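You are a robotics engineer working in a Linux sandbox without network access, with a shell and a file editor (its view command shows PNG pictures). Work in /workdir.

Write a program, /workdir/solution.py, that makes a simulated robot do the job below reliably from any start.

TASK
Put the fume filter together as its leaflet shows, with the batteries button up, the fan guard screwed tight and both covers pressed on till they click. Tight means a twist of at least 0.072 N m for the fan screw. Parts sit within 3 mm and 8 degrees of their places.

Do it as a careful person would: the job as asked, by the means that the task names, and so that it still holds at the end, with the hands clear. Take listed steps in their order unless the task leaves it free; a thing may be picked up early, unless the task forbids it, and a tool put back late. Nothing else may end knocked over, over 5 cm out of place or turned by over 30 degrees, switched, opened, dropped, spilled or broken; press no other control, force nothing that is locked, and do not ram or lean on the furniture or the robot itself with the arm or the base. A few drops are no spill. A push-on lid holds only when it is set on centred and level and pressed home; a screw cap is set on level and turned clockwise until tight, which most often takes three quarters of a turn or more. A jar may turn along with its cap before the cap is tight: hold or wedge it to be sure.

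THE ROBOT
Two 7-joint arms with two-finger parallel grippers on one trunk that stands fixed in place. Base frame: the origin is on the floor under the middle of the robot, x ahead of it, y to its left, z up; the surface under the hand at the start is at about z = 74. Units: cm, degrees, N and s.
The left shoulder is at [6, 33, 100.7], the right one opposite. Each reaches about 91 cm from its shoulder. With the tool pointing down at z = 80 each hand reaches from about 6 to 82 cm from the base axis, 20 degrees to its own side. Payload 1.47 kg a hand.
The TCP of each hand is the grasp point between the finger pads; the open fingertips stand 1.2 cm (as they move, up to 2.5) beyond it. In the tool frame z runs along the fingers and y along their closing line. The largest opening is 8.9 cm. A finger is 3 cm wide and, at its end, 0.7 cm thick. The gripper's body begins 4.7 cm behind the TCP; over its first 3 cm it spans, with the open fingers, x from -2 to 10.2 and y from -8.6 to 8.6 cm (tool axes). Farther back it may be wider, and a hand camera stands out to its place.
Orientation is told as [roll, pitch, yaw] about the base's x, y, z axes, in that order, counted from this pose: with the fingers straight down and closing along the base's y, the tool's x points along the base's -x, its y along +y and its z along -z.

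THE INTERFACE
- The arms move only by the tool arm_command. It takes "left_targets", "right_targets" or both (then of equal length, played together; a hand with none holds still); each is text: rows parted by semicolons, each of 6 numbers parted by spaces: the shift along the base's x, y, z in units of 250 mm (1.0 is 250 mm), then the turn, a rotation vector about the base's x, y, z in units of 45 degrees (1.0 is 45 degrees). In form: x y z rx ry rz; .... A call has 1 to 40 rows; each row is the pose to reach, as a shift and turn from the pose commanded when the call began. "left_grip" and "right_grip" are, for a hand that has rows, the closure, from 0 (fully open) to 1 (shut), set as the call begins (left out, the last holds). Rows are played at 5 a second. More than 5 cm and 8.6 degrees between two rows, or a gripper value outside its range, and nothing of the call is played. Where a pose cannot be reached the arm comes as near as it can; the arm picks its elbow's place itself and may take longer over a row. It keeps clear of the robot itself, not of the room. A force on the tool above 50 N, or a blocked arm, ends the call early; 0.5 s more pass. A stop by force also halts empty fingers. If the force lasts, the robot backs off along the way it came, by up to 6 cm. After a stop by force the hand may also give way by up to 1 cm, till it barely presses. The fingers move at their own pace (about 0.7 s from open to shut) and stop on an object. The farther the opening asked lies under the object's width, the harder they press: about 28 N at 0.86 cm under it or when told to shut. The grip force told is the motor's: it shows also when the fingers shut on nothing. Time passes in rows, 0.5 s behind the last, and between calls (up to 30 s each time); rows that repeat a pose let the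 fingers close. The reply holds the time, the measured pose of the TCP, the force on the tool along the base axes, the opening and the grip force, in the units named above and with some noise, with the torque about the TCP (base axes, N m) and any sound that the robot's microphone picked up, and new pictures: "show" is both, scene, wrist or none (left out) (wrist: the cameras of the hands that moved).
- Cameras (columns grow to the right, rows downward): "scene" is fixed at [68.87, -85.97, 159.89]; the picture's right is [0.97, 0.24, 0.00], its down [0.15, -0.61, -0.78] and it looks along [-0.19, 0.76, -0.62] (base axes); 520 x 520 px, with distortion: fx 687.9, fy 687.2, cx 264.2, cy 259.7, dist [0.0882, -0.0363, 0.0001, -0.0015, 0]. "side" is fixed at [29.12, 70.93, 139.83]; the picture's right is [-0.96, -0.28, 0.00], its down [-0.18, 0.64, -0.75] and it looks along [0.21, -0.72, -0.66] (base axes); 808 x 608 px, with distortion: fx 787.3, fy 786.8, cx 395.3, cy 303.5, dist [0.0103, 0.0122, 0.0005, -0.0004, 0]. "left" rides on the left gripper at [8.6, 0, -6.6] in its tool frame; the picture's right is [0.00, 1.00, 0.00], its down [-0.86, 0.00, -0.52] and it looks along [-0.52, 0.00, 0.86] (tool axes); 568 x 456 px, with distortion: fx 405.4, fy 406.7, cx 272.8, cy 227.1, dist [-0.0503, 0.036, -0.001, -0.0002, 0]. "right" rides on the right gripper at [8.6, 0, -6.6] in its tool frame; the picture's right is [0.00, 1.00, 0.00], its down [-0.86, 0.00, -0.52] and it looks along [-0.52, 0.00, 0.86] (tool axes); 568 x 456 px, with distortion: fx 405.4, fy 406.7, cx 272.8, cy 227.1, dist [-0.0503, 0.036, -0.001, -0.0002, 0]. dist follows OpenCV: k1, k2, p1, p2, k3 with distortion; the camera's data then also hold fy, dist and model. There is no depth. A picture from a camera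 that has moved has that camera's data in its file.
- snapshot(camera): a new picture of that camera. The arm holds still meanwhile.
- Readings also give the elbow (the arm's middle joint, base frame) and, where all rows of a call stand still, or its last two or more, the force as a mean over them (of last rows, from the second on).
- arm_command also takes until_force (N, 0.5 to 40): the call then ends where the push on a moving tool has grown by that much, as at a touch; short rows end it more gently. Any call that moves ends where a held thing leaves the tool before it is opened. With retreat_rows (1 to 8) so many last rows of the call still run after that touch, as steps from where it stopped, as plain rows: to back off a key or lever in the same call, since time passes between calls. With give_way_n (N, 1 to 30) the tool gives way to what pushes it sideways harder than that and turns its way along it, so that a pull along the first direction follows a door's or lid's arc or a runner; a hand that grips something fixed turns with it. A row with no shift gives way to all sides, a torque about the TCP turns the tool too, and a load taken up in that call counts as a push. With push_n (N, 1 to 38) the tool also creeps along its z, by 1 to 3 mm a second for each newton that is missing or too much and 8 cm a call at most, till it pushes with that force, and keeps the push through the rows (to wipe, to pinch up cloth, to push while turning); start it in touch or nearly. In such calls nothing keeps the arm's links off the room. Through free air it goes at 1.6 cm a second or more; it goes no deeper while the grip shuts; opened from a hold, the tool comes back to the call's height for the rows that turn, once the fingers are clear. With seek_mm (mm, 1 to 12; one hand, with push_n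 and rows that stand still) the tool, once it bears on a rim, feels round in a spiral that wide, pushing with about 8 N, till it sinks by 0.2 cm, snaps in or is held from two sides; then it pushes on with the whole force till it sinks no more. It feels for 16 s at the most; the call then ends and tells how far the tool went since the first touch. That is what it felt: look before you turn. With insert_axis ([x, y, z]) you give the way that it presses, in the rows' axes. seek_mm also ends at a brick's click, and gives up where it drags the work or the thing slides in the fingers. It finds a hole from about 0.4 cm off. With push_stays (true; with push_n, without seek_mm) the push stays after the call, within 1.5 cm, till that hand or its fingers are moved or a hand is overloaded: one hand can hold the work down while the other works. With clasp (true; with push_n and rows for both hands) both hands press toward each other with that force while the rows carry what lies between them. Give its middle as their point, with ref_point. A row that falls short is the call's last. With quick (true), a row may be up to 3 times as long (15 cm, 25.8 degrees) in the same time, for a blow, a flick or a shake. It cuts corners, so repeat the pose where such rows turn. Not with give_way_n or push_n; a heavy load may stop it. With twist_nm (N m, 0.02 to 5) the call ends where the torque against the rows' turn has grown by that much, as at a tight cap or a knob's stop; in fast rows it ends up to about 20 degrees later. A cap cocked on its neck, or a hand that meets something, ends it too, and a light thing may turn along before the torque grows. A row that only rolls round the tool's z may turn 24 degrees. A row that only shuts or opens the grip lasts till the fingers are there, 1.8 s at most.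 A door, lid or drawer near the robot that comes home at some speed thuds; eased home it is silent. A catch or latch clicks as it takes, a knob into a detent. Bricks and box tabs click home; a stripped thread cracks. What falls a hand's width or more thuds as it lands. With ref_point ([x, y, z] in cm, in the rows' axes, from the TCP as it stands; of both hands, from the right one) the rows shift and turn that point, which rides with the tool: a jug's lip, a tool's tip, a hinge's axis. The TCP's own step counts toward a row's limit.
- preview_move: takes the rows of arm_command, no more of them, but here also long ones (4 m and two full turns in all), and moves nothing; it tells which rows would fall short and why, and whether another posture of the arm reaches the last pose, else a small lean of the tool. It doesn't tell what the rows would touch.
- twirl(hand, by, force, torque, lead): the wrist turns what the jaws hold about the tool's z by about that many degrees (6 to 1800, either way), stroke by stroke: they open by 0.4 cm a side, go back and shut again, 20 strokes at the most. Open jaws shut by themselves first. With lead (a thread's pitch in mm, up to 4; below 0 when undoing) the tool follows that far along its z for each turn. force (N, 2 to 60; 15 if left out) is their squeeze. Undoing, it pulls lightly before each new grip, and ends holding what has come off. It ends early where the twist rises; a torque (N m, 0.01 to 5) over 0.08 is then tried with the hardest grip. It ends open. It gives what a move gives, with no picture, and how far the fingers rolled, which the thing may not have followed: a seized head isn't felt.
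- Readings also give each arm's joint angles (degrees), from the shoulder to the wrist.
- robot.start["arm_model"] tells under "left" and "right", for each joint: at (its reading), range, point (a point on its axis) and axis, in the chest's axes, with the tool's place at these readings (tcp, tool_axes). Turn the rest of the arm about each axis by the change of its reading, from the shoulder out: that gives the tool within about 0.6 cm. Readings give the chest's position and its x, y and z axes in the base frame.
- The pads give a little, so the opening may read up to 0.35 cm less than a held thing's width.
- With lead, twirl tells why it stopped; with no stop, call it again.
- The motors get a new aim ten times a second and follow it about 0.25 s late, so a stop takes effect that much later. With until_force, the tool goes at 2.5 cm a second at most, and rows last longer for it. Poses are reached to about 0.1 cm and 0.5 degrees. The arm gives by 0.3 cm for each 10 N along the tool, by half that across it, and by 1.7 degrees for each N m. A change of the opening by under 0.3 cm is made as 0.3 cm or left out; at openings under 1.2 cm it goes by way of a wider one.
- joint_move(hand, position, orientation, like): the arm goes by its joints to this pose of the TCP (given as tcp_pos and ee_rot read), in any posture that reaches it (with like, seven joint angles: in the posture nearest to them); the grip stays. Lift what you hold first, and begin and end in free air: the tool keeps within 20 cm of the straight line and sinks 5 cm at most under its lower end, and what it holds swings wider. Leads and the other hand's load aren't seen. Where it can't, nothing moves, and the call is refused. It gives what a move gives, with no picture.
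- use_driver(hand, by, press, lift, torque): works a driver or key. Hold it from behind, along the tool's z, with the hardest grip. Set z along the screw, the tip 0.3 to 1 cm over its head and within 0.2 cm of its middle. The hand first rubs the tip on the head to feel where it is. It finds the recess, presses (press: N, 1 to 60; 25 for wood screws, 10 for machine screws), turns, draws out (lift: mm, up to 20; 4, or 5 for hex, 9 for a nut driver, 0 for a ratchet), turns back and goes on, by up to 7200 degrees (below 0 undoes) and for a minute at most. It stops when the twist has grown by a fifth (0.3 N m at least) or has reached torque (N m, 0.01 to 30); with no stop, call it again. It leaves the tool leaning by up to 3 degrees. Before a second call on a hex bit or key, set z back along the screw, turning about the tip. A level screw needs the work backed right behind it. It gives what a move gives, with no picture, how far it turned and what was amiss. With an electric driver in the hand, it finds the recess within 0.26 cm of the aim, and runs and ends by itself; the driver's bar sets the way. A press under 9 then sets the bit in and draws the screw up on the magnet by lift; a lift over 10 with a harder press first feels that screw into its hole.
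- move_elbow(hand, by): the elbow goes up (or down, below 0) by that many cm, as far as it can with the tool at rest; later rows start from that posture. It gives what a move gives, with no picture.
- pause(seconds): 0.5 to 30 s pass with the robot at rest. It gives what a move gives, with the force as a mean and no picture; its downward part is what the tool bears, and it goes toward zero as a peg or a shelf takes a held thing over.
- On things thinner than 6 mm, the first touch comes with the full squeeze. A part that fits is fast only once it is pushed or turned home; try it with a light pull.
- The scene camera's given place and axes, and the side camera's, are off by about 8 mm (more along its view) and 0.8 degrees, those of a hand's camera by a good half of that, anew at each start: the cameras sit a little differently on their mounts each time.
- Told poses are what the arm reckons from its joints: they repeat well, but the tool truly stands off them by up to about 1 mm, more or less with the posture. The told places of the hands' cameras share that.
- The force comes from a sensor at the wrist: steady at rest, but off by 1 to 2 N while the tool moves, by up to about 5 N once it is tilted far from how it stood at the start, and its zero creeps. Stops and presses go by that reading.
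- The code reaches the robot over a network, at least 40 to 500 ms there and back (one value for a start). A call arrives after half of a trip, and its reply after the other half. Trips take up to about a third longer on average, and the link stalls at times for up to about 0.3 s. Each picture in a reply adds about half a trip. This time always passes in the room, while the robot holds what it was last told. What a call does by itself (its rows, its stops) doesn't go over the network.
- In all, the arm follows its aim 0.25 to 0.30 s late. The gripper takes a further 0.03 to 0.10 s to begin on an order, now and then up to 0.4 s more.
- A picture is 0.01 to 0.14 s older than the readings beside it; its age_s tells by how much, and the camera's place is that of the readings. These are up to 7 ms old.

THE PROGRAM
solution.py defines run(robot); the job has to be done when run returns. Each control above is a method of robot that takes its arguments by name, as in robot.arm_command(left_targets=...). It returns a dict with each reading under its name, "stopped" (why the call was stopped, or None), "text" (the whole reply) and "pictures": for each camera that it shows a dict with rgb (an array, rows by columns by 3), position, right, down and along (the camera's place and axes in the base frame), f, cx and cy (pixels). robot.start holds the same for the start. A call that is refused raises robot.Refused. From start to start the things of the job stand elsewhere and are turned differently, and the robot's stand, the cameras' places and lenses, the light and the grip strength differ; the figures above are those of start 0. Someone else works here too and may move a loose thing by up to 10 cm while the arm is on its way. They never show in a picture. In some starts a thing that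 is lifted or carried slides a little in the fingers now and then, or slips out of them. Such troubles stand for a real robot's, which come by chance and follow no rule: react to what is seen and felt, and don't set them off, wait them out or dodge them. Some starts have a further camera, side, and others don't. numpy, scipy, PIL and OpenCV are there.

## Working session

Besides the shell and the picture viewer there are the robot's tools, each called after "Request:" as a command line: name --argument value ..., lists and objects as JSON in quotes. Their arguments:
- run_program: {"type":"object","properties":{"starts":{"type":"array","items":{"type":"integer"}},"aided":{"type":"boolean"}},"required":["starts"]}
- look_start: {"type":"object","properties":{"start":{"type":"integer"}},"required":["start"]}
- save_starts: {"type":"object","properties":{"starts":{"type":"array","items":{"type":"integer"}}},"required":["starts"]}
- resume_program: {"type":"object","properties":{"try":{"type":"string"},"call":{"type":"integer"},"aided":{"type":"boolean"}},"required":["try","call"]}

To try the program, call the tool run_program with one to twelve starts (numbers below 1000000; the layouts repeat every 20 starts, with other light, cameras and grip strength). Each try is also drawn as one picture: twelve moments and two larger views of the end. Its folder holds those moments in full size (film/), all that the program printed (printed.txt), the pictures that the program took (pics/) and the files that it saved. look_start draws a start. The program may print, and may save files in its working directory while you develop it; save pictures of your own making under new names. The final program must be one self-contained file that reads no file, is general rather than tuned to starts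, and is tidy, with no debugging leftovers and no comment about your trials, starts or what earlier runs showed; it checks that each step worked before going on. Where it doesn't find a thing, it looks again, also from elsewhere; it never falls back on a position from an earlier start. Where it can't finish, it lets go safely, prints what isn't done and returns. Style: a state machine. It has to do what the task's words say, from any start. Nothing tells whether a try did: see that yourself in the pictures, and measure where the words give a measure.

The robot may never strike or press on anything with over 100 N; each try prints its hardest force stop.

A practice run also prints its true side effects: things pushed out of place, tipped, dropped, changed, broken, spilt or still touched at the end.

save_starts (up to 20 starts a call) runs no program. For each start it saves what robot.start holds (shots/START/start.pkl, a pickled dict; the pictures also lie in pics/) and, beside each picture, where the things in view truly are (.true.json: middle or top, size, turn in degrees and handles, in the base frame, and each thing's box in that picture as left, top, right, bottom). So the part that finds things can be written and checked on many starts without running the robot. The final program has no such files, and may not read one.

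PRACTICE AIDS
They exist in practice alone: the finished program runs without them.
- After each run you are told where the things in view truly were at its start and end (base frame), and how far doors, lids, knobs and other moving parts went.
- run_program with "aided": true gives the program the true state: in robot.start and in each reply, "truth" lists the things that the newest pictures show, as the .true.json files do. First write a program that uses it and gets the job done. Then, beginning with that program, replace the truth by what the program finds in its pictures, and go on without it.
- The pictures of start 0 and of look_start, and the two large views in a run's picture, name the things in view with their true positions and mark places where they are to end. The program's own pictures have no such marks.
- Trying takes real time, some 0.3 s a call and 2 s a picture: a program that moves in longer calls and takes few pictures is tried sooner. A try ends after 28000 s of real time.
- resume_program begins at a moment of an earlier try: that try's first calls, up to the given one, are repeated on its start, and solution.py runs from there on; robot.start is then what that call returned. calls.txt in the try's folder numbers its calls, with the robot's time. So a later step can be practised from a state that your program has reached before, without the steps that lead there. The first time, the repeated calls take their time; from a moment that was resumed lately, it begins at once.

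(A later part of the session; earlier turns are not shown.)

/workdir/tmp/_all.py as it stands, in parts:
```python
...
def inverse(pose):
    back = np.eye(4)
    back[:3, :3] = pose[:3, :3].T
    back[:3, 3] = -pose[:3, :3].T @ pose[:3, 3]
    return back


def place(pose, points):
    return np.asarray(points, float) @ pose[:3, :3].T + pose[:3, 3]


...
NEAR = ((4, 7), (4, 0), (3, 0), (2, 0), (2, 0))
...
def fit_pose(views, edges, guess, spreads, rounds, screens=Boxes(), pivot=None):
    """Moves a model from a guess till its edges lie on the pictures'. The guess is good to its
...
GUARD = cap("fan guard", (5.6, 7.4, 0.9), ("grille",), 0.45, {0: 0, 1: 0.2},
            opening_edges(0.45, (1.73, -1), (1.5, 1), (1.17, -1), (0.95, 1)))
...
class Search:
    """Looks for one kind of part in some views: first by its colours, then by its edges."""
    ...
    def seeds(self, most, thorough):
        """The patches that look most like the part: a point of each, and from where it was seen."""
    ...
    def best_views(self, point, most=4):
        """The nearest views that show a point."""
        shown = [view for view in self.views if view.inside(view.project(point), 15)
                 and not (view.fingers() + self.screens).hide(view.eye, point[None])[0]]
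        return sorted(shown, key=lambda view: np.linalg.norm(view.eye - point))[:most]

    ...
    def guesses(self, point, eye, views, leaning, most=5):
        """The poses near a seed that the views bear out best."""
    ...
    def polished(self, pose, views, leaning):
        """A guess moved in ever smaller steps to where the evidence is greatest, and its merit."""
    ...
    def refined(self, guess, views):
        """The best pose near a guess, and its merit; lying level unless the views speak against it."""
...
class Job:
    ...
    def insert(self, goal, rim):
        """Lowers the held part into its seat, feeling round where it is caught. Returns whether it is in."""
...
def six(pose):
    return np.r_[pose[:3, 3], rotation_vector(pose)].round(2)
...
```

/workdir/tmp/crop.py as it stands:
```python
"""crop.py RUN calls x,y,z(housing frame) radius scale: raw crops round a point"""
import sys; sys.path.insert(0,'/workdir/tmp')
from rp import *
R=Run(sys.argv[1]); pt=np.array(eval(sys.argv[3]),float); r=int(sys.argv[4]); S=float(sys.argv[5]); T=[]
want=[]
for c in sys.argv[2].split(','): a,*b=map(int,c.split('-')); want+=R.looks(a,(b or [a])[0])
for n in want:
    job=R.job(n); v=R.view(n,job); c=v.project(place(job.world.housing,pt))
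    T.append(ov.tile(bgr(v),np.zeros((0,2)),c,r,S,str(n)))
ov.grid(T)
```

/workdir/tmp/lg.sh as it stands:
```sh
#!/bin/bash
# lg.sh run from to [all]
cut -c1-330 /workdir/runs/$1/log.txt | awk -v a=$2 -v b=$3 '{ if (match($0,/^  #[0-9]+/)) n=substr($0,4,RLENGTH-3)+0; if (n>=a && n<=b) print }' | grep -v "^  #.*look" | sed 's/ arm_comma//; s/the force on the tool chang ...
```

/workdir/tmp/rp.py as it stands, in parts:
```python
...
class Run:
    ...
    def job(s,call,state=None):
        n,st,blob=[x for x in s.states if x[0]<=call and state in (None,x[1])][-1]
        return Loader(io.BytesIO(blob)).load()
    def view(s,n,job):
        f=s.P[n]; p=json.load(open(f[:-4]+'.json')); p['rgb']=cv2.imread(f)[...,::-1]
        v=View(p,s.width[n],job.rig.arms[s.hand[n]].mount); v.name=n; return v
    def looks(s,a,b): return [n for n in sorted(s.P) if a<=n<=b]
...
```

View /workdir/tmp/m.png

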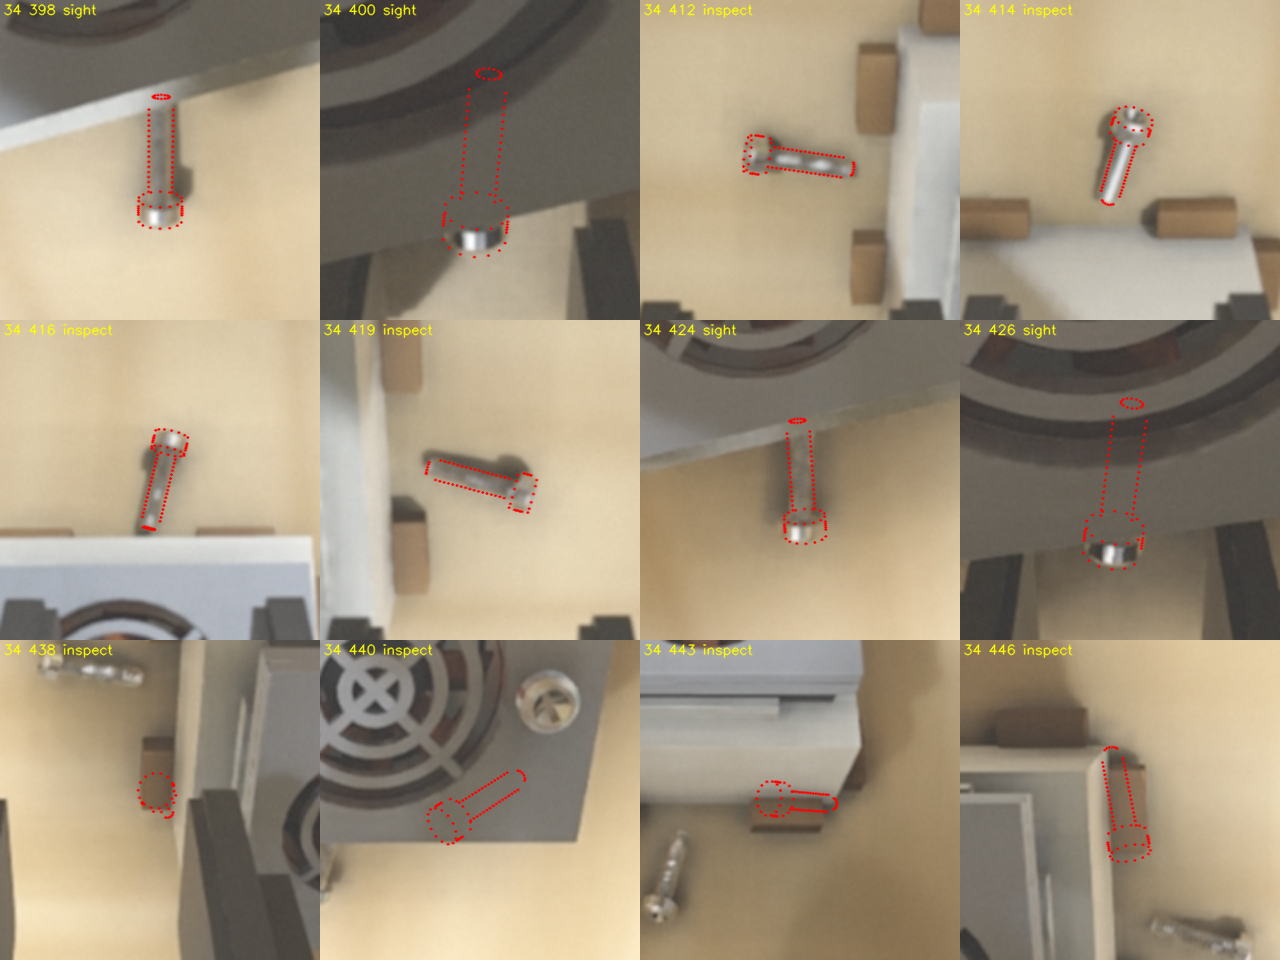

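```bash
cd /workdir; grep -v "^  #" runs/024_start42/log.txt | awk '/== PLAN.*fan guard/{on=1} on' | cut -c1-170 | head -50; tmp/lg.sh 024_start42 255 310 all | grep "#" | cut -c1-190 | head -30
```

```text
== PLAN @229 fan guard setbacks=0 cpu=35 wall=513
plan fan guard right FIT tilt 0 w 5.6 7.4 cost 1.52 [ 29.71  -0.26  -3.11  -0.03  -0.09 -12.9 ] [  5.5   -0.     1.28   0.    -0.   180.  ]
== TAKE @229 fan guard setbacks=0 cpu=35 wall=514
sight [ 0.02 -0.04 -0.02 -0.   -0.01  0.02] 0.91
sight [-0.04  0.01 -0.01  0.    0.01 -0.02] 0.95
at take [-0.03 -0.01 -0.   -0.01 -0.01 -0.12]
== FIT @239 fan guard setbacks=0 cpu=35 wall=536
TROUBLE the part has left the fingers
== RECOVER @240 fan guard setbacks=1 cpu=35 wall=545
== LOCATE @240 fan guard setbacks=1 cpu=35 wall=545
seated? [ 0.02 -0.05 -0.42 -0.9  -0.25 -0.34] 0.25
inspect fan guard (array([ 10.89,  -1.22,  -1.08,   7.08,  66.18, -14.36]), np.float64(0.11))
inspect fan guard (array([  24.78,   11.47,   -0.78,    0.41, -127.24, -127.13]), np.float64(0.26))
inspect fan guard (array([ 23.58,  12.09,  -1.68,  69.36,  69.13, -69.3 ]), np.float64(0.13))
== SURVEY @281 fan guard setbacks=1 cpu=60 wall=651
housing [ 0.03  0.01 -0.   -0.    0.    0.02] 0.81 787
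driver [26.5  -9.5   1.15  0.    0.    0.  ] 0.0
found screwdriver [ 27.57  -9.08   0.95  19.54 -15.07 -73.  ] 0.28
inspect screwdriver (array([ 12.49,  -1.13,  -0.36,  14.09,  45.04, -31.53]), np.float64(0.21))
found screwdriver [ 11.74  -4.82  -2.04 -73.62 -60.88 -78.4 ] 0.21
inspect screwdriver (array([ 11.11,  -2.45,  -1.9 ,  14.59, 116.66, 121.49]), np.float64(0.2))
found screwdriver [ -6.71 -25.2   -3.08  68.1   67.72 -70.22] 0.18
inspect screwdriver (array([-16.98, -18.25,  -2.2 , 102.94, -36.85, 105.53]), np.float64(0.14))
found blue cover [-21.05 -20.38  -2.43  -0.12  -0.02 107.89] 0.67
found fan guard [  11.59   -1.49   -0.79  124.06    6.89 -123.85] 0.2
inspect fan guard (array([  11.77,   -1.48,   -0.78, -125.59,    3.96,  125.37]), np.float64(0.19))
found screw [  -9.54    7.72   -3.26 -103.6    28.49  114.85] 0.75
inspect screw (array([  -9.61,    7.88,   -3.26, -101.95,   30.68,  113.01]), np.float64(0.75))
found screw [-26.56  -5.53  -3.28  67.12  63.28 -74.47] 0.64
inspect screw (array([-29.31, -19.5 ,  -2.38, 131.  ,  64.16, -61.54]), np.float64(0.65))
inspect screw (array([-26.26,  -5.85,  -3.22,  61.22,  54.03, -82.06]), np.float64(0.64))
inspect screw (array([-28.84, -19.95,  -2.65, -25.7 ,  51.61,  48.34]), np.float64(0.76))
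found screw [ 18.68 -13.56  -3.2  -18.53  82.45  20.47] 0.71
inspect screw (array([ 18.77, -13.57,  -3.2 , -23.09,  81.64,  25.53]), np.float64(0.74))
TROUBLE the part is not found
== RECOVER @395 fan guard setbacks=2 cpu=268 wall=1188
== PLAN @395 fan guard setbacks=2 cpu=268 wall=1188
== SURVEY @395 fan guard setbacks=2 cpu=268 wall=1188
housing [ 0.02 -0.01  0.   -0.    0.    0.05] 0.65 553
driver [26.5  -9.51  1.15  0.11 -0.02  9.81] 0.5287406335114972
found blue cover [ -21.68  -20.09   -2.16   -5.36   -2.28 -161.57] 0.62
inspect blue cover (array([-21.09, -20.38,  -2.46,  -0.11,  -0.02, 107.87]), np.float64(0.82))
found green cover [-28.01  12.38  -2.55  -0.24   6.77 167.24] 0.42
inspect green cover (array([-28.09,  12.5 ,  -2.82,  -0.13,  18.13, 169.9 ]), np.float64(0.72))
found fan guard [  11.54   -0.75   -0.79 -126.44    2.17  126.22] 0.17
inspect fan guard (array([  11.07,   -1.89,   -0.79,  115.85,   21.44, -115.68]), np.float64(0.15))
found screw [ -9.58   7.91  -3.26 -99.18  34.19 109.94] 0.96
inspect screw (array([ -9.5 ,   7.81,  -3.26, -99.79,  33.43, 110.62]), np.float64(0.73))
found screw [  7.99   0.2    1.77  74.34  58.16 -82.48] 0.57
inspect screw (array([ 18.69, -13.51,  -3.2 , -21.05,  82.02,  23.26]), np.float64(0.72))
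 #256 t=461.0 r joint_mov n=1 {} p=[61.41, -4.89, 89.21] r=[-0.1, -0.1, -89.9] f=[0.4, 0.3, -0.2] w=4.8 
 #258 t=463.8 r joint_mov n=1 {} p=[61.43, -12.73, 86.75] r=[-0.2, 49.9, -90.0] f=[-0.3, -0.3, 0.2] w=4.8 
 #260 t=466.9 r joint_mov n=1 {} p=[61.18, -9.44, 87.98] r=[-19.1, 11.3, -136.4] f=[0.8, 0.1, 0.1] w=4.8 
 #261 t=469.4 r joint_mov n=1 {} p=[60.87, -6.12, 89.31] r=[0.0, 10.1, 179.8] f=[-0.2, 0.0, -0.3] w=4.8 
 #263 t=479.9 r joint_mov n=1 {} p=[53.47, -6.17, 100.37] r=[-0.2, 0.0, 0.1] f=[-0.2, 0.4, 0.4] w=4.8 
 #265 t=483.2 r joint_mov n=1 {} p=[61.39, 1.79, 100.41] r=[-0.1, 0.0, -90.2] f=[0.0, 0.3, 0.5] w=4.8 
 #267 t=486.0 r joint_mov n=1 {} p=[61.38, -17.02, 98.94] r=[0.0, 50.2, -90.1] f=[-0.6, -0.1, -0.6] w=4.8 
 #269 t=488.9 r joint_mov n=1 {} p=[63.3, -11.89, 100.16] r=[-19.6, 15.4, -132.5] f=[0.0, 0.1, -0.7] w=4.8 
 #270 t=491.4 r joint_mov n=1 {} p=[65.57, -6.12, 101.42] r=[0.2, 9.9, -180.0] f=[-0.1, 0.6, -0.3] w=4.8 
 #272 t=505.3 r joint_mov n=1 {} p=[72.81, -20.91, 87.44] r=[-0.1, 0.1, -89.9] f=[0.2, 0.5, 0.0] w=4.8 
 #274 t=507.3 r joint_mov n=1 {} p=[72.86, -24.8, 86.14] r=[-7.2, 24.1, -91.4] f=[0.2, 0.2, -0.2] w=4.8 
 #275 t=508.9 r joint_mov n=1 {} p=[72.87, -28.75, 84.84] r=[-0.3, 50.1, -90.4] f=[-0.4, -0.2, -0.7] w=4.8 
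 #277 t=511.8 r joint_mov n=1 {} p=[72.56, -25.52, 86.19] r=[-17.5, 12.5, -140.1] f=[0.2, 0.1, -0.9] w=4.8 
 #278 t=514.1 r joint_mov n=1 {} p=[72.39, -22.13, 87.45] r=[0.0, 10.0, 179.9] f=[-0.3, 0.5, -0.2] w=4.8 
 #280 t=516.8 r joint_mov n=1 {} p=[71.87, -23.09, 87.4] r=[0.0, 15.3, -134.9] f=[-0.2, 0.5, -0.3] w=4.8 
 #282 t=528.8 r joint_mov n=1 {} p=[61.11, 0.66, 92.79] r=[0.1, 4.8, -0.1] f=[0.1, -0.2, 0.1] w=4.8 
 #284 t=530.9 r joint_mov n=1 {} p=[61.06, -13.41, 92.77] r=[0.1, 4.8, -0.1] f=[0.2, 0.5, 0.4] w=4.8 
 #286 t=533.3 r joint_mov n=1 {} p=[44.05, -13.39, 92.78] r=[0.1, 4.8, -0.1] f=[0.4, 0.1, 0.1] w=4.8 
 #288 t=536.0 r joint_mov n=1 {} p=[44.09, 0.57, 92.79] r=[0.0, 4.9, -0.1] f=[-0.1, 0.6, -0.1] w=4.8 
 #290 t=539.9 r joint_mov n=1 {} p=[28.08, -49.99, 105.0] r=[-0.1, -0.1, -59.9] f=[-0.1, 0.7, 0.2] w=4.8 
 #291 t=542.5 l joint_mov n=1 {} p=[61.12, 4.38, 92.59] r=[0.0, 5.3, 0.0] f=[-0.4, -0.8, -0.2] w=5.8 
 #293 t=544.6 l joint_mov n=1 {} p=[61.21, 18.57, 92.74] r=[-0.1, 5.0, 0.1] f=[-0.1, -0.6, 0.3] w=5.8 
 #295 t=547.1 l joint_mov n=1 {} p=[44.2, 18.5, 92.72] r=[0.0, 5.0, 0.0] f=[-0.1, -0.9, -0.2] w=5.8 
 #297 t=549.7 l joint_mov n=1 {} p=[44.24, 4.63, 92.71] r=[0.0, 5.1, 0.1] f=[-0.1, -0.9, -0.1] w=5.8 
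 #299 t=556.8 l joint_mov n=1 {} p=[28.15, 49.97, 104.98] r=[0.0, 0.0, 60.0] f=[0.2, -0.5, -0.2] w=5.8 
 #300 t=560.2 r joint_mov n=1 {} p=[52.36, -23.84, 89.11] r=[0.0, -0.2, -90.0] f=[-0.1, 0.4, 0.1] w=4.8 
 #302 t=563.0 r joint_mov n=1 {} p=[52.28, -27.26, 87.94] r=[-10.7, 19.4, -92.4] f=[0.1, 0.1, 0.2] w=4.8 
 #303 t=564.8 r joint_mov n=1 {} p=[52.25, -31.58, 86.58] r=[-0.1, 49.8, -90.2] f=[-0.4, -0.4, -0.5] w=4.8 
 #305 t=567.8 r joint_mov n=1 {} p=[52.08, -28.39, 87.76] r=[-19.2, 10.7, -136.0] f=[0.1, 0.5, -0.5] w=4.8 
 #306 t=570.3 r joint_mov n=1 {} p=[51.75, -24.88, 89.11] r=[-0.2, 9.8, -179.8] f=[0.0, 0.5, 0.1] w=4.8 
```

```bash
cd /workdir; tmp/lg.sh 024_start42 236 242 all | cut -c1-220; python3 tmp/crop.py 024_start42 251-271 11,0,-1 150 1.05
```

```text
sight [-0.04 0.01 -0.01 0. 0.01 -0.02] 0.95
 #237 t=424.4 r n=2 {'uf': 4} p=[61.08, -27.07, 77.22] r=[0.0, 0.0, 167.2] f=[0.2, 0.0, 0.5] w=7.4 
at take [-0.03 -0.01 -0. -0.01 -0.01 -0.12]
 #238 t=426.1 r n=1 {'grip': 0.471} p=[61.07, -27.07, 77.23] r=[0.0, 0.0, 167.2] f=[0.3, 0.0, 0.4] w=5.56 
 #239 t=427.4 r n=2 {} p=[61.06, -27.11, 80.2] r=[0.0, 0.0, 167.2] f=[-0.2, 0.4, -0.4] w=5.56 
== FIT @239 fan guard setbacks=0 cpu=35 wall=536
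 #240 t=433.5 r n=30 {} p=[61.41, -6.14, 85.5] r=[-0.1, -0.1, -26.1] f=[0.4, 0.0, 0.5] w=4.6 row 26 the held thing left the tool 
TROUBLE the part has left the fingers
== RECOVER @240 fan guard setbacks=1 cpu=35 wall=545
== LOCATE @240 fan guard setbacks=1 cpu=35 wall=545
 #241 t=435.3 r joint_mov n=1 {} p=[60.18, -2.89, 89.96] r=[0.2, -0.1, 0.0] f=[0.1, -0.1, 0.6] w=4.8 
```

View /workdir/tmp/m.png

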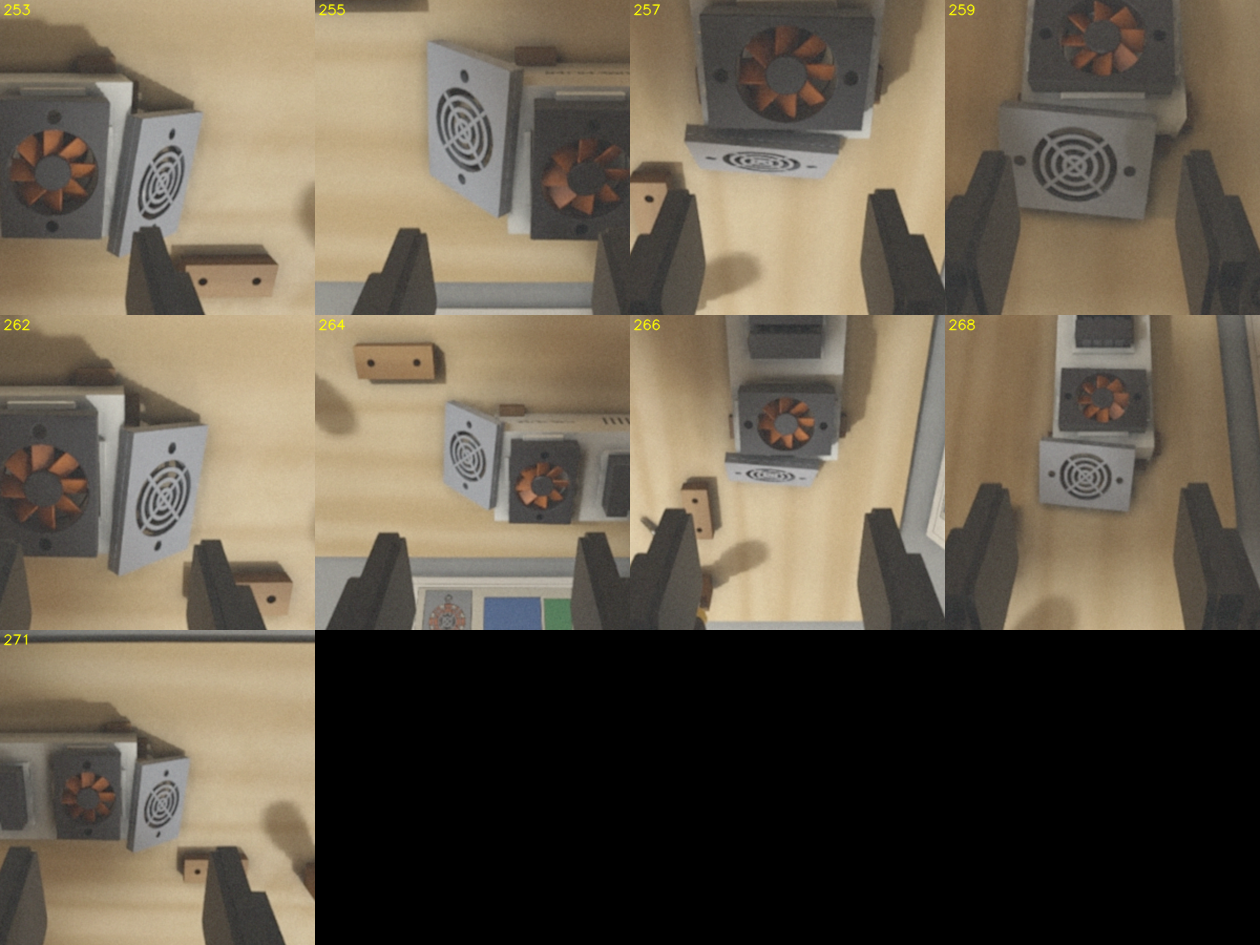

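```bash
cd /workdir; for r in runs/02[2-4]* runs/01[5-9]*; do [ -f $r/log.txt ] && echo "$r takes=$(grep -c '^== TAKE' $r/log.txt) calls=$(grep -c '^  #' $r/log.txt) $(awk '/^== /{s=$2" "$4} /^TROUBLE/{printf "[%s: %s] ", s, $(NF-2)" "$(NF-1)" "$NF}' $r/log.txt | cut -c1-330)"; done; ls runs | wc -l; du -sh runs; df -h /workdir | tail -1
```

```text
runs/022_start0 takes=19 calls=443 [FIT battery: not go in] [TAKE screw: fingers met something] [TAKE screw: fingers met something] [TAKE screw: fingers met something] [TAKE screw: fingers met something] [TAKE screw: fingers met something] [TAKE screw: fingers met something] [TAKE screw: fingers met something] [TAKE screw: fingers met something] [TAKE screw: fing
runs/022_start13 takes=19 calls=464 [TAKE fan: where it was] [TAKE screw: fingers met something] [TAKE screw: fingers met something] [TAKE screw: fingers met something] [TAKE screw: fingers met something] [TAKE screw: fingers met something] [TAKE screw: fingers met something] [TAKE screw: fingers met something] [TAKE screw: fingers met something] [TAKE screw: fing
runs/022_start4 takes=8 calls=453 [TAKE battery: where it was] [FIT battery: in the fingers] [TAKE battery: where it was] [FIT battery: in the fingers] [FIT battery: not go in] [FIT battery: in the fingers] [FIT battery: in the fingers] [FIT battery: in the fingers] 
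runs/022_start9 takes=16 calls=771 [FIT screw: in the fingers] [CHECK screw: in its seat] [CHECK screwdriver: in its seat] [SURVEY screwdriver: is not found] [SURVEY screwdriver: is not found] 
runs/023_start20 takes=3 calls=288 [FIT battery: left the fingers] [SET_DOWN battery: left the fingers] [SURVEY battery: is not found] [SURVEY battery: is not found] 
runs/023_start24 takes=22 calls=736 [DRIVE screwdriver: left the fingers] 
runs/023_start33 takes=7 calls=292 [FIT battery: there; nothing moved] [FIT battery: there; nothing moved] [FIT battery: there; nothing moved] [FIT battery: there; nothing moved] [FIT battery: there; nothing moved] [FIT battery: there; nothing moved] [FIT battery: there; nothing moved] 
runs/024_start21 takes=19 calls=676 [TAKE screw: missed the part] [TAKE screw: missed the part] [TAKE screwdriver: where it was] [FIT green: in the fingers] 
runs/024_start25 takes=14 calls=587 [PRESS blue: does not click] [PRESS blue: does not click] [PRESS blue: does not click] [PRESS blue: does not click] [PRESS blue: does not click] [PRESS blue: does not click] 
runs/024_start34 takes=13 calls=517 [TAKE screw: where it was] [TAKE screw: where it was] [PLAN screw: take the part] [PLAN screw: take the part] [PLAN screw: take the part] [PLAN screw: take the part] 
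runs/024_start36 takes=20 calls=699 [CHECK screw: in its seat] [FIT screw: in the fingers] [SET_DOWN screw: left the fingers] [CHECK screw: in its seat] [TAKE screw: fingers met something] 
runs/024_start42 takes=7 calls=805 [FIT fan: left the fingers] [SURVEY fan: is not found] [SURVEY fan: is not found] [SURVEY fan: is not found] [SURVEY fan: is not found] [SURVEY fan: is not found] 
runs/024_start53 takes=13 calls=671 [CHECK screw: in its seat] [FIT screwdriver: in the fingers] [RECOVER screwdriver: left the fingers] [PRESS green: does not click] [SURVEY green: is not found] [SURVEY green: is not found] [SURVEY green: is not found] [SURVEY green: is not found] [SURVEY green: is not found] 
runs/015_start4 takes=0 calls=26 
runs/016_start4 takes=0 calls=6 
runs/017_start4 takes=0 calls=63 
runs/018_start4 takes=0 calls=56 
runs/019_start4 takes=0 calls=87 
55
1.3G	runs
/dev/vda        252G  2.9G   79G   4% /
```

```bash
cd /workdir; grep -v "^  #" runs/024_start21/log.txt | grep -E "^(==|plan|TROUBLE|found|inspect)" | grep -v "== PLAN\|== RECOVER" | cut -c1-150 | awk '{printf "%s\n",$0}' | sed 's/setbacks=//; s/cpu=.*//; s/np.float64//; s/array//; s/  */ /g' | head -120
```

```text
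== CALIBRATE @0 battery 0 
== SURVEY @32 battery 0 
found fan [ 16.21 7.01 -2.92 0.02 -0.12 -170.99] 0.72
found blue cover [ -18.25 -19.19 -2.39 -0.02 -0.1 -127.74] 0.9
found green cover [ -25.68 8.39 -2.43 -0.03 -0.09 -108.66] 0.86
found fan guard [ 29.12 11.78 -3.35 -8.82 -11.33 -106.77] 0.85
inspect fan guard (([ 29.11, 11.77, -3.36, -8.36, -10.75, -106.65]), (0.88))
found battery [ -7.22 -14.28 -1.02 -0.08 0.05 90.95] 0.65
found battery [ -4.61 10.82 -1.05 -0.07 -0.05 -42.8 ] 0.72
inspect battery (([-4.63, 10.82, -1.06, -0.08, 0.05, 89.39]), (0.59))
found carbon cartridge [ 8.8 -17.31 -0.99 -0.06 0.08 129.48] 0.78
found carbon cartridge [-26.54 -21.86 -0.98 -0.05 0.1 152.11] 0.65
inspect carbon cartridge (([-26.54, -21.84, -0.97, -0.04, 0.09, 151.98]), (0.64))
found yellow filter [-26.51 -5.96 -1. -0.07 -0.02 0.15] 0.64
found screw [ 17.01 -2.93 -3.23 86.08 48.12 -95.65] 0.77
inspect screw (([ 17.02, -2.97, -3.23, 84.94, 49.19, -94.38]), (0.88))
found screw [ 3.84 -6.87 -3.23 -92.91 41.44 103.09] 0.73
inspect screw (([ 3.82, -6.9 , -3.23, -91.64, 42.8 , 101.68]), (0.77))
plan battery right FIT tilt 0 w 1.8 3.6 cost 1.07 [ -7.22 -14.28 -1.02 -0.08 0. 30.95] [-7.4 1.2 -0.6 0. 0. 30. ]
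== TAKE @106 battery 0 
== FIT @117 battery 0 
== CHECK @129 battery 0 
plan battery left FIT tilt 0 w 1.8 3.6 cost 1.26 [ -4.63 10.82 -1.06 -0.06 0.1 149.39] [ -7.4 -1.2 -0.6 0. 0. -90. ]
== TAKE @130 battery 0 
== FIT @141 battery 0 
== CHECK @156 battery 0 
plan yellow filter left FIT tilt 0 w 4.6 6.4 cost 2.04 [ -26.51 -5.96 -1. 0.04 -0.12 -179.85] [-4.4 0. -0.6 0. 0. 0. ]
== TAKE @157 yellow filter 0 
== FIT @165 yellow filter 0 
== CHECK @177 yellow filter 0 
plan carbon cartridge left FIT tilt 0 w 4.6 6.4 cost 1.52 [-26.54 -21.84 -0.97 -0.07 -0.03 -28.02] [-2.5 -0. -0.6 0. 0. 0. ]
== TAKE @178 carbon cartridge 0 
== FIT @186 carbon cartridge 0 
== CHECK @199 carbon cartridge 0 
plan carbon cartridge left FIT tilt 0 w 4.6 6.4 cost 1.58 [ 8.8 -17.31 -0.99 -0.07 -0.05 -50.52] [-0.3 0. -0.6 0. 0. 0. ]
== TAKE @200 carbon cartridge 0 
== FIT @208 carbon cartridge 0 
== CHECK @228 carbon cartridge 0 
plan fan right FIT tilt 0 w 6.8 8.6 cost 1.34 [16.21 7.01 -2.92 -0.08 -0.01 9.01] [5.5 0. 0.7 0. 0. 0. ]
== TAKE @229 fan 0 
== FIT @239 fan 0 
== CHECK @254 fan 0 
plan fan guard right SET_DOWN tilt 20 w 7.4 8.9 cost 2.36 [29.11 11.77 -3.36 -9.91 7.71 72.66] [ -3. -15. -3.16 0. 0. 0. ]
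== TAKE @255 fan guard 0 
== SET_DOWN @263 fan guard 0 
inspect fan guard (([ -3.09, -15.08, -3.17, -0.02, 0.12, 179.91]), (0.93))
plan fan guard right FIT tilt 0 w 5.6 7.4 cost 1.18 [ -3.09 -15.08 -3.17 -0.08 -0.01 -0.09] [ 5.5 -0. 1.28 0. 0. 0. ]
== TAKE @282 fan guard 0.5 
== FIT @290 fan guard 0.5 
== CHECK @307 fan guard 0.5 
plan screw right SET_DOWN tilt 33 w 0.9 2.7 cost 1.32 [ 17.02 -2.97 -3.23 84.94 49.2 -94.38] [ -3. -12. -3.24 64.84 64.84 -72.01]
== TAKE @308 screw 0 
== SET_DOWN @319 screw 0 
inspect screw (([ -3.04, -11.94, -3.22, 64.97, 64.66, -72.23]), (0.72))
plan screw right FIT tilt 28 w 0.9 2.7 cost 1.52 [ -3.04 -11.94 -3.22 64.97 64.66 -72.23] [ 5.5 2.7 2.3 -0. 0. -150. ]
== TAKE @340 screw 0.5 
== FIT @352 screw 0.5 
== CHECK @363 screw 0.5 
plan screw left SET_DOWN tilt 84 w 0.9 2.7 cost 4.48 [ 3.82 -6.9 -3.23 -91.64 42.8 101.68] [ 0. -12. -3.24 120.44 -0. -133.77]
== TAKE @364 screw 0 
TROUBLE the fingers missed the part
== LOCATE @378 screw 1 
inspect screw (([ 3.87, -6.8 , -3.23, -90.43, 44.06, 100.33]), (0.7))
plan screw right SET_DOWN tilt 84 w 0.9 2.7 cost 5.52 [ 3.87 -6.8 -3.23 -90.43 44.06 100.33] [ 0. -12. -3.24 0. 84. 0. ]
== TAKE @398 screw 1 
TROUBLE the fingers missed the part
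== LOCATE @413 screw 2 
inspect screw (([ 3.91, -6.7 , -3.23, -85.9 , 48.54, 95.29]), (0.44))
plan screw left SET_DOWN tilt 84 w 0.9 2.7 cost 5.65 [ 3.91 -6.7 -3.23 -85.9 48.54 95.29] [ 0. -12. -3.24 120.44 -0. -133.77]
== TAKE @433 screw 2 
== SET_DOWN @446 screw 2 
inspect screw (([ -0.14, -11.76, -3.22, 119.13, 2.6 , -132.27]), (0.93))
plan screw left FIT tilt 28 w 0.9 2.7 cost 1.19 [ -0.14 -11.76 -3.22 119.13 2.6 -132.27] [ 5.5 -2.7 2.3 0. -0. 90. ]
== TAKE @468 screw 2.5 
== FIT @480 screw 2.5 
== CHECK @504 screw 2.5 
plan screwdriver right DRIVE tilt 0 w 3.1 4.9 cost 0.27 [26.52 -9.57 1.15 0.43 -0.42 97.57] [26.5 -9.5 1.15 0. 0. 97.57]
== TAKE @505 screwdriver 0 
TROUBLE the part is not where it was
== LOCATE @513 screwdriver 1 
plan screwdriver right DRIVE tilt 0 w 3.1 4.9 cost 0.22 [26.49 -9.44 1.11 -0.13 -0.12 8.94] [26.5 -9.5 1.15 0. 0. 8.94]
== TAKE @542 screwdriver 2 
== DRIVE @550 screwdriver 2 
== FIT @573 screwdriver 2 
== CHECK @589 screwdriver 2 
plan blue cover right FIT tilt 0 w 5.7 7.5 cost 1.29 [ -18.25 -19.19 -2.39 -0.02 -0.1 -127.74] [-2.1 0. 1.2 0. 0. 0. ]
== TAKE @590 blue cover 0 
== FIT @598 blue cover 0 
== CHECK @612 blue cover 0 
plan green cover left FIT tilt 0 w 5.4 7.2 cost 1.35 [ -25.68 8.39 -2.43 -0.03 -0.09 -108.66] [ -7.4 0. 1.2 -0. -0. 180. ]
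== TAKE @613 green cover 0 
== FIT @623 green cover 0 
TROUBLE the part has slid too far in the fingers
== SET_DOWN @628 green cover 1 
inspect green cover (([ 0.27, -14.89, -2.41, 0.02, -0.12, -179.96]), (0.85))
plan green cover right FIT tilt 0 w 5.4 7.2 cost 1.15 [ 0.27 -14.89 -2.41 -0.08 -0.01 0.04] [-7.4 0. 1.2 -0. 0. -0. ]
== TAKE @649 green cover 1.5 
== FIT @659 green cover 1.5 
== CHECK @673 green cover 1.5 
== FINISH @674 0 
```

```bash
cd /workdir; tmp/lg.sh 024_start21 364 378 all | cut -c1-170 | tail -14;  tmp/lg.sh 024_start21 398 413 all | cut -c1-170 | tail -10; tmp/lg.sh 024_start21 505 514 all | cut -c1-170 | tail -9; python3 tmp/ov.py 100 1.6 024_start21:365-378:sight 024_start21:399-413:sight 024_start21:434-445:sight 024_start21:506-513:sight
```

```text
sight [0.04 -0.02 0. -0. -0. 5. ] 0.86
 #370 t=609.7 l n=7 {'uf': 4} p=[54.48, -0.74, 77.82] r=[0.2, 0.1, 4.6] f=[0.0, -0.2, 0.5] w=2.67 
sight [-0.15 0.1 0. -0. 0. -2.25] 0.72
 #372 t=611.0 l n=1 {} p=[54.36, -0.69, 77.81] r=[0.2, 0.1, 4.1] f=[0.0, -0.3, 0.3] w=2.67 
 #373 t=612.0 l n=1 {} p=[54.36, -0.72, 77.7] r=[0.0, -0.4, 2.6] f=[0.5, -0.5, 2.1] w=2.67 
 #374 t=613.2 l n=4 {'uf': 2} p=[54.37, -0.68, 77.7] r=[-0.1, -0.3, 2.1] f=[0.3, -0.2, 1.5] w=2.67 row 3 TOUCH 
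 #375 t=614.3 l n=5 {'uf': 2} p=[54.37, -0.71, 77.7] r=[-0.1, -0.4, 2.1] f=[0.2, -0.2, 1.1] w=2.67 row 3 TOUCH 
at take [-0.05 -0.08 -0.37 0.16 -0.39 0.48]
 #376 t=615.5 l n=1 {'grip': 1.0} p=[54.5, -0.75, 78.11] r=[-0.3, -0.6, 2.2] f=[0.5, -0.1, 5.7] w=0.0 
 #377 t=617.0 l n=1 {'grip': 0.696} p=[54.48, -0.72, 78.12] r=[-0.3, -0.6, 2.2] f=[0.1, -0.1, 0.3] w=2.67 
TROUBLE the fingers missed the part
== RECOVER @377 screw setbacks=1 cpu=60 wall=940
 #378 t=618.2 l n=3 {} p=[54.3, -0.64, 83.58] r=[-0.2, -0.1, 2.2] f=[-0.1, 0.1, 0.3] w=2.67 
== LOCATE @378 screw setbacks=1 cpu=60 wall=941
 #408 t=670.6 r n=1 {} p=[54.05, -0.52, 77.79] r=[-0.2, 0.0, -6.6] f=[-0.3, -0.2, 0.5] w=2.67 
 #409 t=671.8 r n=4 {'uf': 2} p=[54.05, -0.52, 77.78] r=[-0.2, 0.1, -6.6] f=[-0.5, -0.3, 0.5] w=2.67 row 3 TOUCH 
 #410 t=673.0 r n=5 {'uf': 2} p=[54.05, -0.51, 77.78] r=[-0.2, 0.1, -6.8] f=[-0.3, -0.3, 0.5] w=2.67 row 3 TOUCH 
at take [0.02 0.01 -0.34 0.19 0.1 -0.2 ]
 #411 t=674.4 r n=1 {'grip': 1.0} p=[54.25, -0.41, 78.2] r=[0.0, -0.4, -6.8] f=[0.3, 0.0, 5.6] w=0.0 
 #412 t=675.9 r n=1 {'grip': 0.696} p=[54.23, -0.41, 78.21] r=[0.0, -0.4, -6.8] f=[-0.4, -0.1, 0.0] w=2.67 
TROUBLE the fingers missed the part
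== RECOVER @412 screw setbacks=2 cpu=67 wall=1022
 #413 t=677.1 r n=3 {} p=[54.08, -0.52, 83.6] r=[-0.4, 0.0, -6.8] f=[-0.6, -0.4, -0.5] w=2.67 
== LOCATE @413 screw setbacks=2 cpu=67 wall=1023
 #509 t=826.2 r joint_mov n=1 {} p=[51.71, -24.06, 89.29] r=[0.3, -0.1, -82.6] f=[-0.8, -0.3, -0.3] w=4.89 
sight [0.15 0.06 -0.08 0.95 -1.04 6.5 ] 0.39
 #511 t=829.6 r n=7 {'uf': 4} p=[51.85, -24.11, 83.25] r=[1.8, 0.5, -75.9] f=[-0.2, -0.5, -0.4] w=4.89 
sight [-0.03 0. 0.13 -0.88 0.17 4.26] 0.3
TROUBLE the part is not where it was
== RECOVER @512 screwdriver setbacks=1 cpu=84 wall=1277
 #513 t=830.6 r n=1 {} p=[51.87, -24.07, 83.98] r=[1.8, 0.5, -75.9] f=[-0.5, -0.4, -0.1] w=4.89 
== LOCATE @513 screwdriver setbacks=1 cpu=84 wall=1277
 #514 t=831.6 r joint_mov n=1 {} p=[51.88, -24.07, 87.06] r=[1.9, 0.5, -75.9] f=[-0.5, -0.4, -0.1] w=4.89 
```

View /workdir/tmp/m.png

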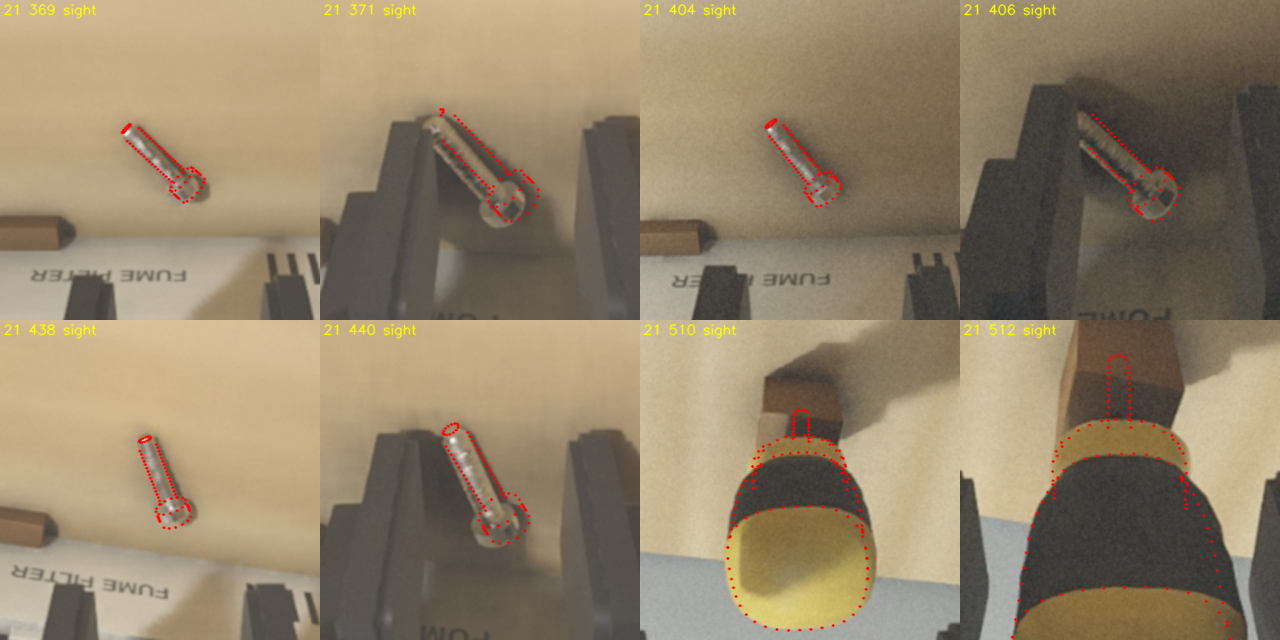

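```bash
cd /workdir; grep -v "^  #" runs/024_start53/log.txt | awk '/== PLAN.*screw /{on=1} /== PLAN.*blue/{on=0} on' | cut -c1-150 | sed 's/setbacks=//; s/cpu=.*//; s/np.float64//; s/array//; s/  */ /g' | head -90
```

```text
== PLAN @282 screw 0 
plan screw left SET_DOWN tilt 84 w 0.9 2.7 cost 1.82 [ -0.4 10.02 -3.25 -31.4 79.69 34.76] [ 0. -12. -3.24 -0. 84. 0. ]
== TAKE @282 screw 0 
sight [-0.02 0.02 0. 0. -0. 0.75] 0.86
sight [ 0. -0.06 0. -0. -0. -0.25] 0.69
at take [-0.01 -0.06 -0.01 -0.44 -0.1 0.16]
== SET_DOWN @296 screw 0 
hold screw [ 0.08 -0. 0.01 0. 0. -0. ] 0.76 0.76 114
lowered [ 0. 0.01 0.02 0.09 0.11 -0.09]
inspect screw (([ -0.01, -11.9 , -3.23, 0.72, 83.92, -0.88]), (0.87))
== PLAN @319 screw 0.5 
plan screw left FIT tilt 28 w 0.9 2.7 cost 1.54 [ -0.01 -11.9 -3.23 0.72 83.92 -0.88] [ 5.5 2.7 2.3 -0. -0. -60. ]
== TAKE @319 screw 0.5 
sight [ 0.07 -0.04 -0. -0. -0. -0.75] 1.07
sight [-0.07 -0.02 -0. -0. 0. 1.75] 0.99
at take [ 0.05 -0.07 0.1 0.01 -0.04 -0.02]
== FIT @331 screw 0.5 
hold screw [ 0.03 -0.01 0.05 0.01 0. -0.01] 0.8 0.8 100
housing [ 0.04 0.12 -0. 0. -0. -0.27] 1.0 80
guard [ 0.16 -0.06 -0.01 -0.06 0.05 0.62] 0.98 197
aimed [-0.07 -0.06 0.97 0.38 0.33 -0.16]
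lowered [ 0.03 -0. 0.09 0.33 0.41 -0.16]
== CHECK @342 screw 0.5 
guard [ 0.15 -0.03 -0.02 -0.04 0.07 0.38] 0.96 354
hole 0.76
TROUBLE the part is not seen in its seat
== RECOVER @343 screw 1.5 
== LOCATE @343 screw 1.5 
guard [ 0.13 0.07 -0.04 -0.01 -0. 0.43] 0.93 342
hole 1.27
guard [ 0.07 0.03 -0. -0. 0.09 0.37] 0.97 354
hole 0.95
guard [ 0.13 0.03 -0.03 0.05 0.14 0.4 ] 0.96 319
hole 0.84
guard [ 0.13 -0.01 -0.02 0.05 0.01 0.31] 0.97 259
hole 0.99
== PLAN @352 screw 0 
plan screw left FIT tilt 38 w 0.9 2.7 cost 1.88 [ 19.71 9.11 -3.22 43.88 75.44 -48.74] [ 5.5 -2.7 2.3 0. 0. 90. ]
== TAKE @352 screw 0 
sight [-0.09 0.04 0. -0. -0. 1. ] 0.71
sight [ 0.04 -0.04 0. 0. 0. -1. ] 0.88
at take [ 0.01 0.02 -0.01 0.04 -0.25 0.44]
== FIT @363 screw 0 
hold screw [-0.05 -0. -0.06 -0. 0. 0. ] 0.39 0.39 94
housing [ 0.05 -0.03 0. -0. 0. 0.07] 0.95 76
guard [-0.02 0.11 0.03 -0.03 0.03 -0.48] 0.91 195
aimed [ 0.06 0.06 0.97 0.2 -0.17 -0.23]
lowered [ 0.03 -0.02 0.84 0.35 -0.27 -0.2 ]
peck [ 0.03 0.02 0.93 -0.11 -0.06 -0.28]
lowered [0.04 0.02 0.84 0.05 0.24 0.25]
peck [-0.07 -0.06 0.93 -0.11 -0.26 -0.28]
lowered [-0.15 -0.02 0.03 -0.11 -0.26 -0.28]
== CHECK @387 screw 0 
guard [0.05 0.22 0.01 0.08 0.06 0.04] 0.93 313
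hole 0.97
== PLAN @388 screwdriver 0 
plan screwdriver right DRIVE tilt 0 w 3.3000000000000003 5.1 cost 0.25 [26.53 -9.52 1.15 0.31 0.09 9.74] [26.5 -9.5 1.15 0. 0. 9.74]
== TAKE @388 screwdriver 0 
sight [-0.27 0.22 0.18 -0.82 0.32 0.12] 0.58
sight [ 0.01 0.01 -0.04 -0.17 -0.13 0.17] 0.47
at take [ 0.02 0.03 -0.09 0.22 0.11 -0.09]
== DRIVE @398 screwdriver 0 
hold screwdriver [-0.08 0.02 0.03 -0.12 0.17 -0. ] 0.58 0.61 248
guard [ 0.02 -0.16 -0.04 0.02 0.19 -0.04] 0.95 336
hole 1.55
 tip [5.42 2.22 2.7 ]
opped: the twist has grown tip [5.37 2.6 1.79]
hold screwdriver [-0.15 0. -0.17 -0.06 -0.8 -0.01] 0.24 0.59 246
guard [ 0.02 -0.32 -0.02 0.01 0.14 0.11] 0.92 339
hole 1.58
 tip [ 5.52 -2.78 2.5 ]
rned: 432.0
stopped: the twist has grown tip [ 5.58 -2.6 1.94]
== FIT @420 screwdriver 0 
hold screwdriver [-0.08 -0.01 -0. -0.11 0.01 -0.01] 0.22 0.33 251
TROUBLE the part is not seen in the fingers
== RECOVER @424 screwdriver 1 
TROUBLE the part has left the fingers
== RECOVER @425 screwdriver 2 
== LOCATE @425 screwdriver 2 
seated? [26.46 -9.62 1.13 1.87 0.51 1.8 ] 0.48
```

```bash
cd /workdir; cat > tmp/t_g1.py <<'E'
import sys,time; sys.path.insert(0,'/workdir/tmp')
from rp import *
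R=Run('024_start42'); job=R.job(240,'LOCATE'); W=job.world; part=job.part
ns=R.looks(241,271); print(ns)
views=[R.view(n,job) for n in ns[4:8]]
S=Search(W,GUARD,views,part); H=inverse(W.housing)
print([place(H,p) for p,e in S.seeds(6,True)])
for p,e in S.seeds(2,True):
  for leaning in (False,True):
    t=time.time()
    G=S.guesses(p,e,S.best_views(p)[:3],leaning,8)
    print('guess time',time.time()-t)
    for g in G:
        a,m=S.refined(g,views)
        out=[six(H@g),round(m,2)]
        for rounds in (((10,12),(8,0),(6,0),(5,0),(4,0),(3,0),(2,0),(2,0)),((14,0),(14,0),(10,0),(8,0),(6,0),(5,0),(4,0),(3,0),(2,0),(2,0))):
            f=fit_pose(views,GUARD.edges,g,(1,1,1,15,15,15),rounds,S.screens); out+=[round(f.share,2)]
        q,m=S.polished(g,views,True); f=fit_pose(views,GUARD.edges,q,(1,1,1,15,15,15),NEAR,S.screens)
        print(*out,round(m,2),round(f.share,2),six(H@f.pose))
E
OMP_NUM_THREADS=1 timeout 500 python3 tmp/t_g1.py
```

```text
[242, 244, 247, 253, 255, 257, 259, 262, 264, 266, 268, 271]
[array([11.375, -1.199, -3.13 ])]
guess time 0.31133413314819336
[  11.37   -1.71   -3.14    0.15   -0.07 -179.99] 0.2 0.26 0.28 0.49 0.22 [  11.11   -1.54   -2.2    -8.72   -8.5  -176.86]
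[ 11.37  -1.46  -3.14  -0.15   0.06 170.01] 0.21 0.24 0.34 0.43 0.23 [ 11.    -1.36  -2.74  -2.08  -4.45 174.53]
[  11.63   -1.2    -3.14    0.13   -0.08 -169.99] 0.19 0.24 0.24 0.49 0.23 [  11.11   -1.55   -2.06  -41.85   -7.12 -160.98]
[ 11.37  -1.2   -3.14  -0.14   0.03 150.01] 0.16 0.23 0.18 0.37 0.15 [ 11.37  -1.23  -2.51  12.26   2.68 153.97]
[ 11.37  -1.2   -3.14  -0.14   0.04 160.01] 0.18 0.23 0.22 0.37 0.17 [ 11.27  -1.18  -2.38  12.32   4.04 152.19]
[  11.37   -1.2    -3.14    0.07   -0.1  -119.99] 0.19 0.21 0.2 0.46 0.18 [  11.13   -1.51   -2.5   -19.31   -2.78 -122.57]
[  11.63   -1.46   -3.14    0.08   -0.1  -129.99] 0.17 0.24 0.24 0.48 0.21 [  10.93   -1.43   -2.38  -21.26   -5.52 -131.09]
[  11.63   -1.46   -3.14    0.11   -0.09 -149.99] 0.16 0.27 0.2 0.4 0.17 [  11.45   -1.37   -2.64  -11.62    5.97 -136.09]
guess time 0.4218108654022217
[11.19 -1.33 -1.3  -0.05 44.91 -0.01] 0.86 0.89 0.89 0.98 0.89 [11.07 -1.38 -1.39  1.92 42.58 -5.46]
[ 10.93  -1.08  -1.3    5.85  44.64 -14.22] 0.54 0.89 0.89 0.98 0.89 [11.07 -1.38 -1.39  1.92 42.58 -5.46]
[11.05 -1.29 -0.66 35.07 35.14 84.94] 0.55 0.56 0.55 0.66 0.29 [11.04 -1.37 -1.25 46.   40.36 77.91]
[11.3  -1.64 -2.13 -0.05 21.91 -0.  ] 0.23 0.89 0.89 0.75 0.89 [11.07 -1.38 -1.39  1.92 42.58 -5.46]
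[11.05 -1.29 -0.66 38.16 29.31 70.9 ] 0.45 0.56 0.57 0.61 0.31 [10.98 -1.35 -1.28 39.32 35.77 75.98]
[ 10.93  -1.33  -1.3   11.75  43.84 -28.42] 0.23 0.28 0.56 0.59 0.27 [ 10.87  -1.22  -1.68   9.2   50.17 -21.59]
[ 11.04  -1.13  -2.13   2.85  21.77 -14.81] 0.27 0.29 0.89 0.76 0.89 [11.07 -1.38 -1.39  1.92 42.58 -5.46]
[10.93 -1.59 -1.3  -5.95 44.65 14.2 ] 0.26 0.28 0.55 0.73 0.28 [10.88 -1.49 -1.27 -1.21 52.9   3.87]
```

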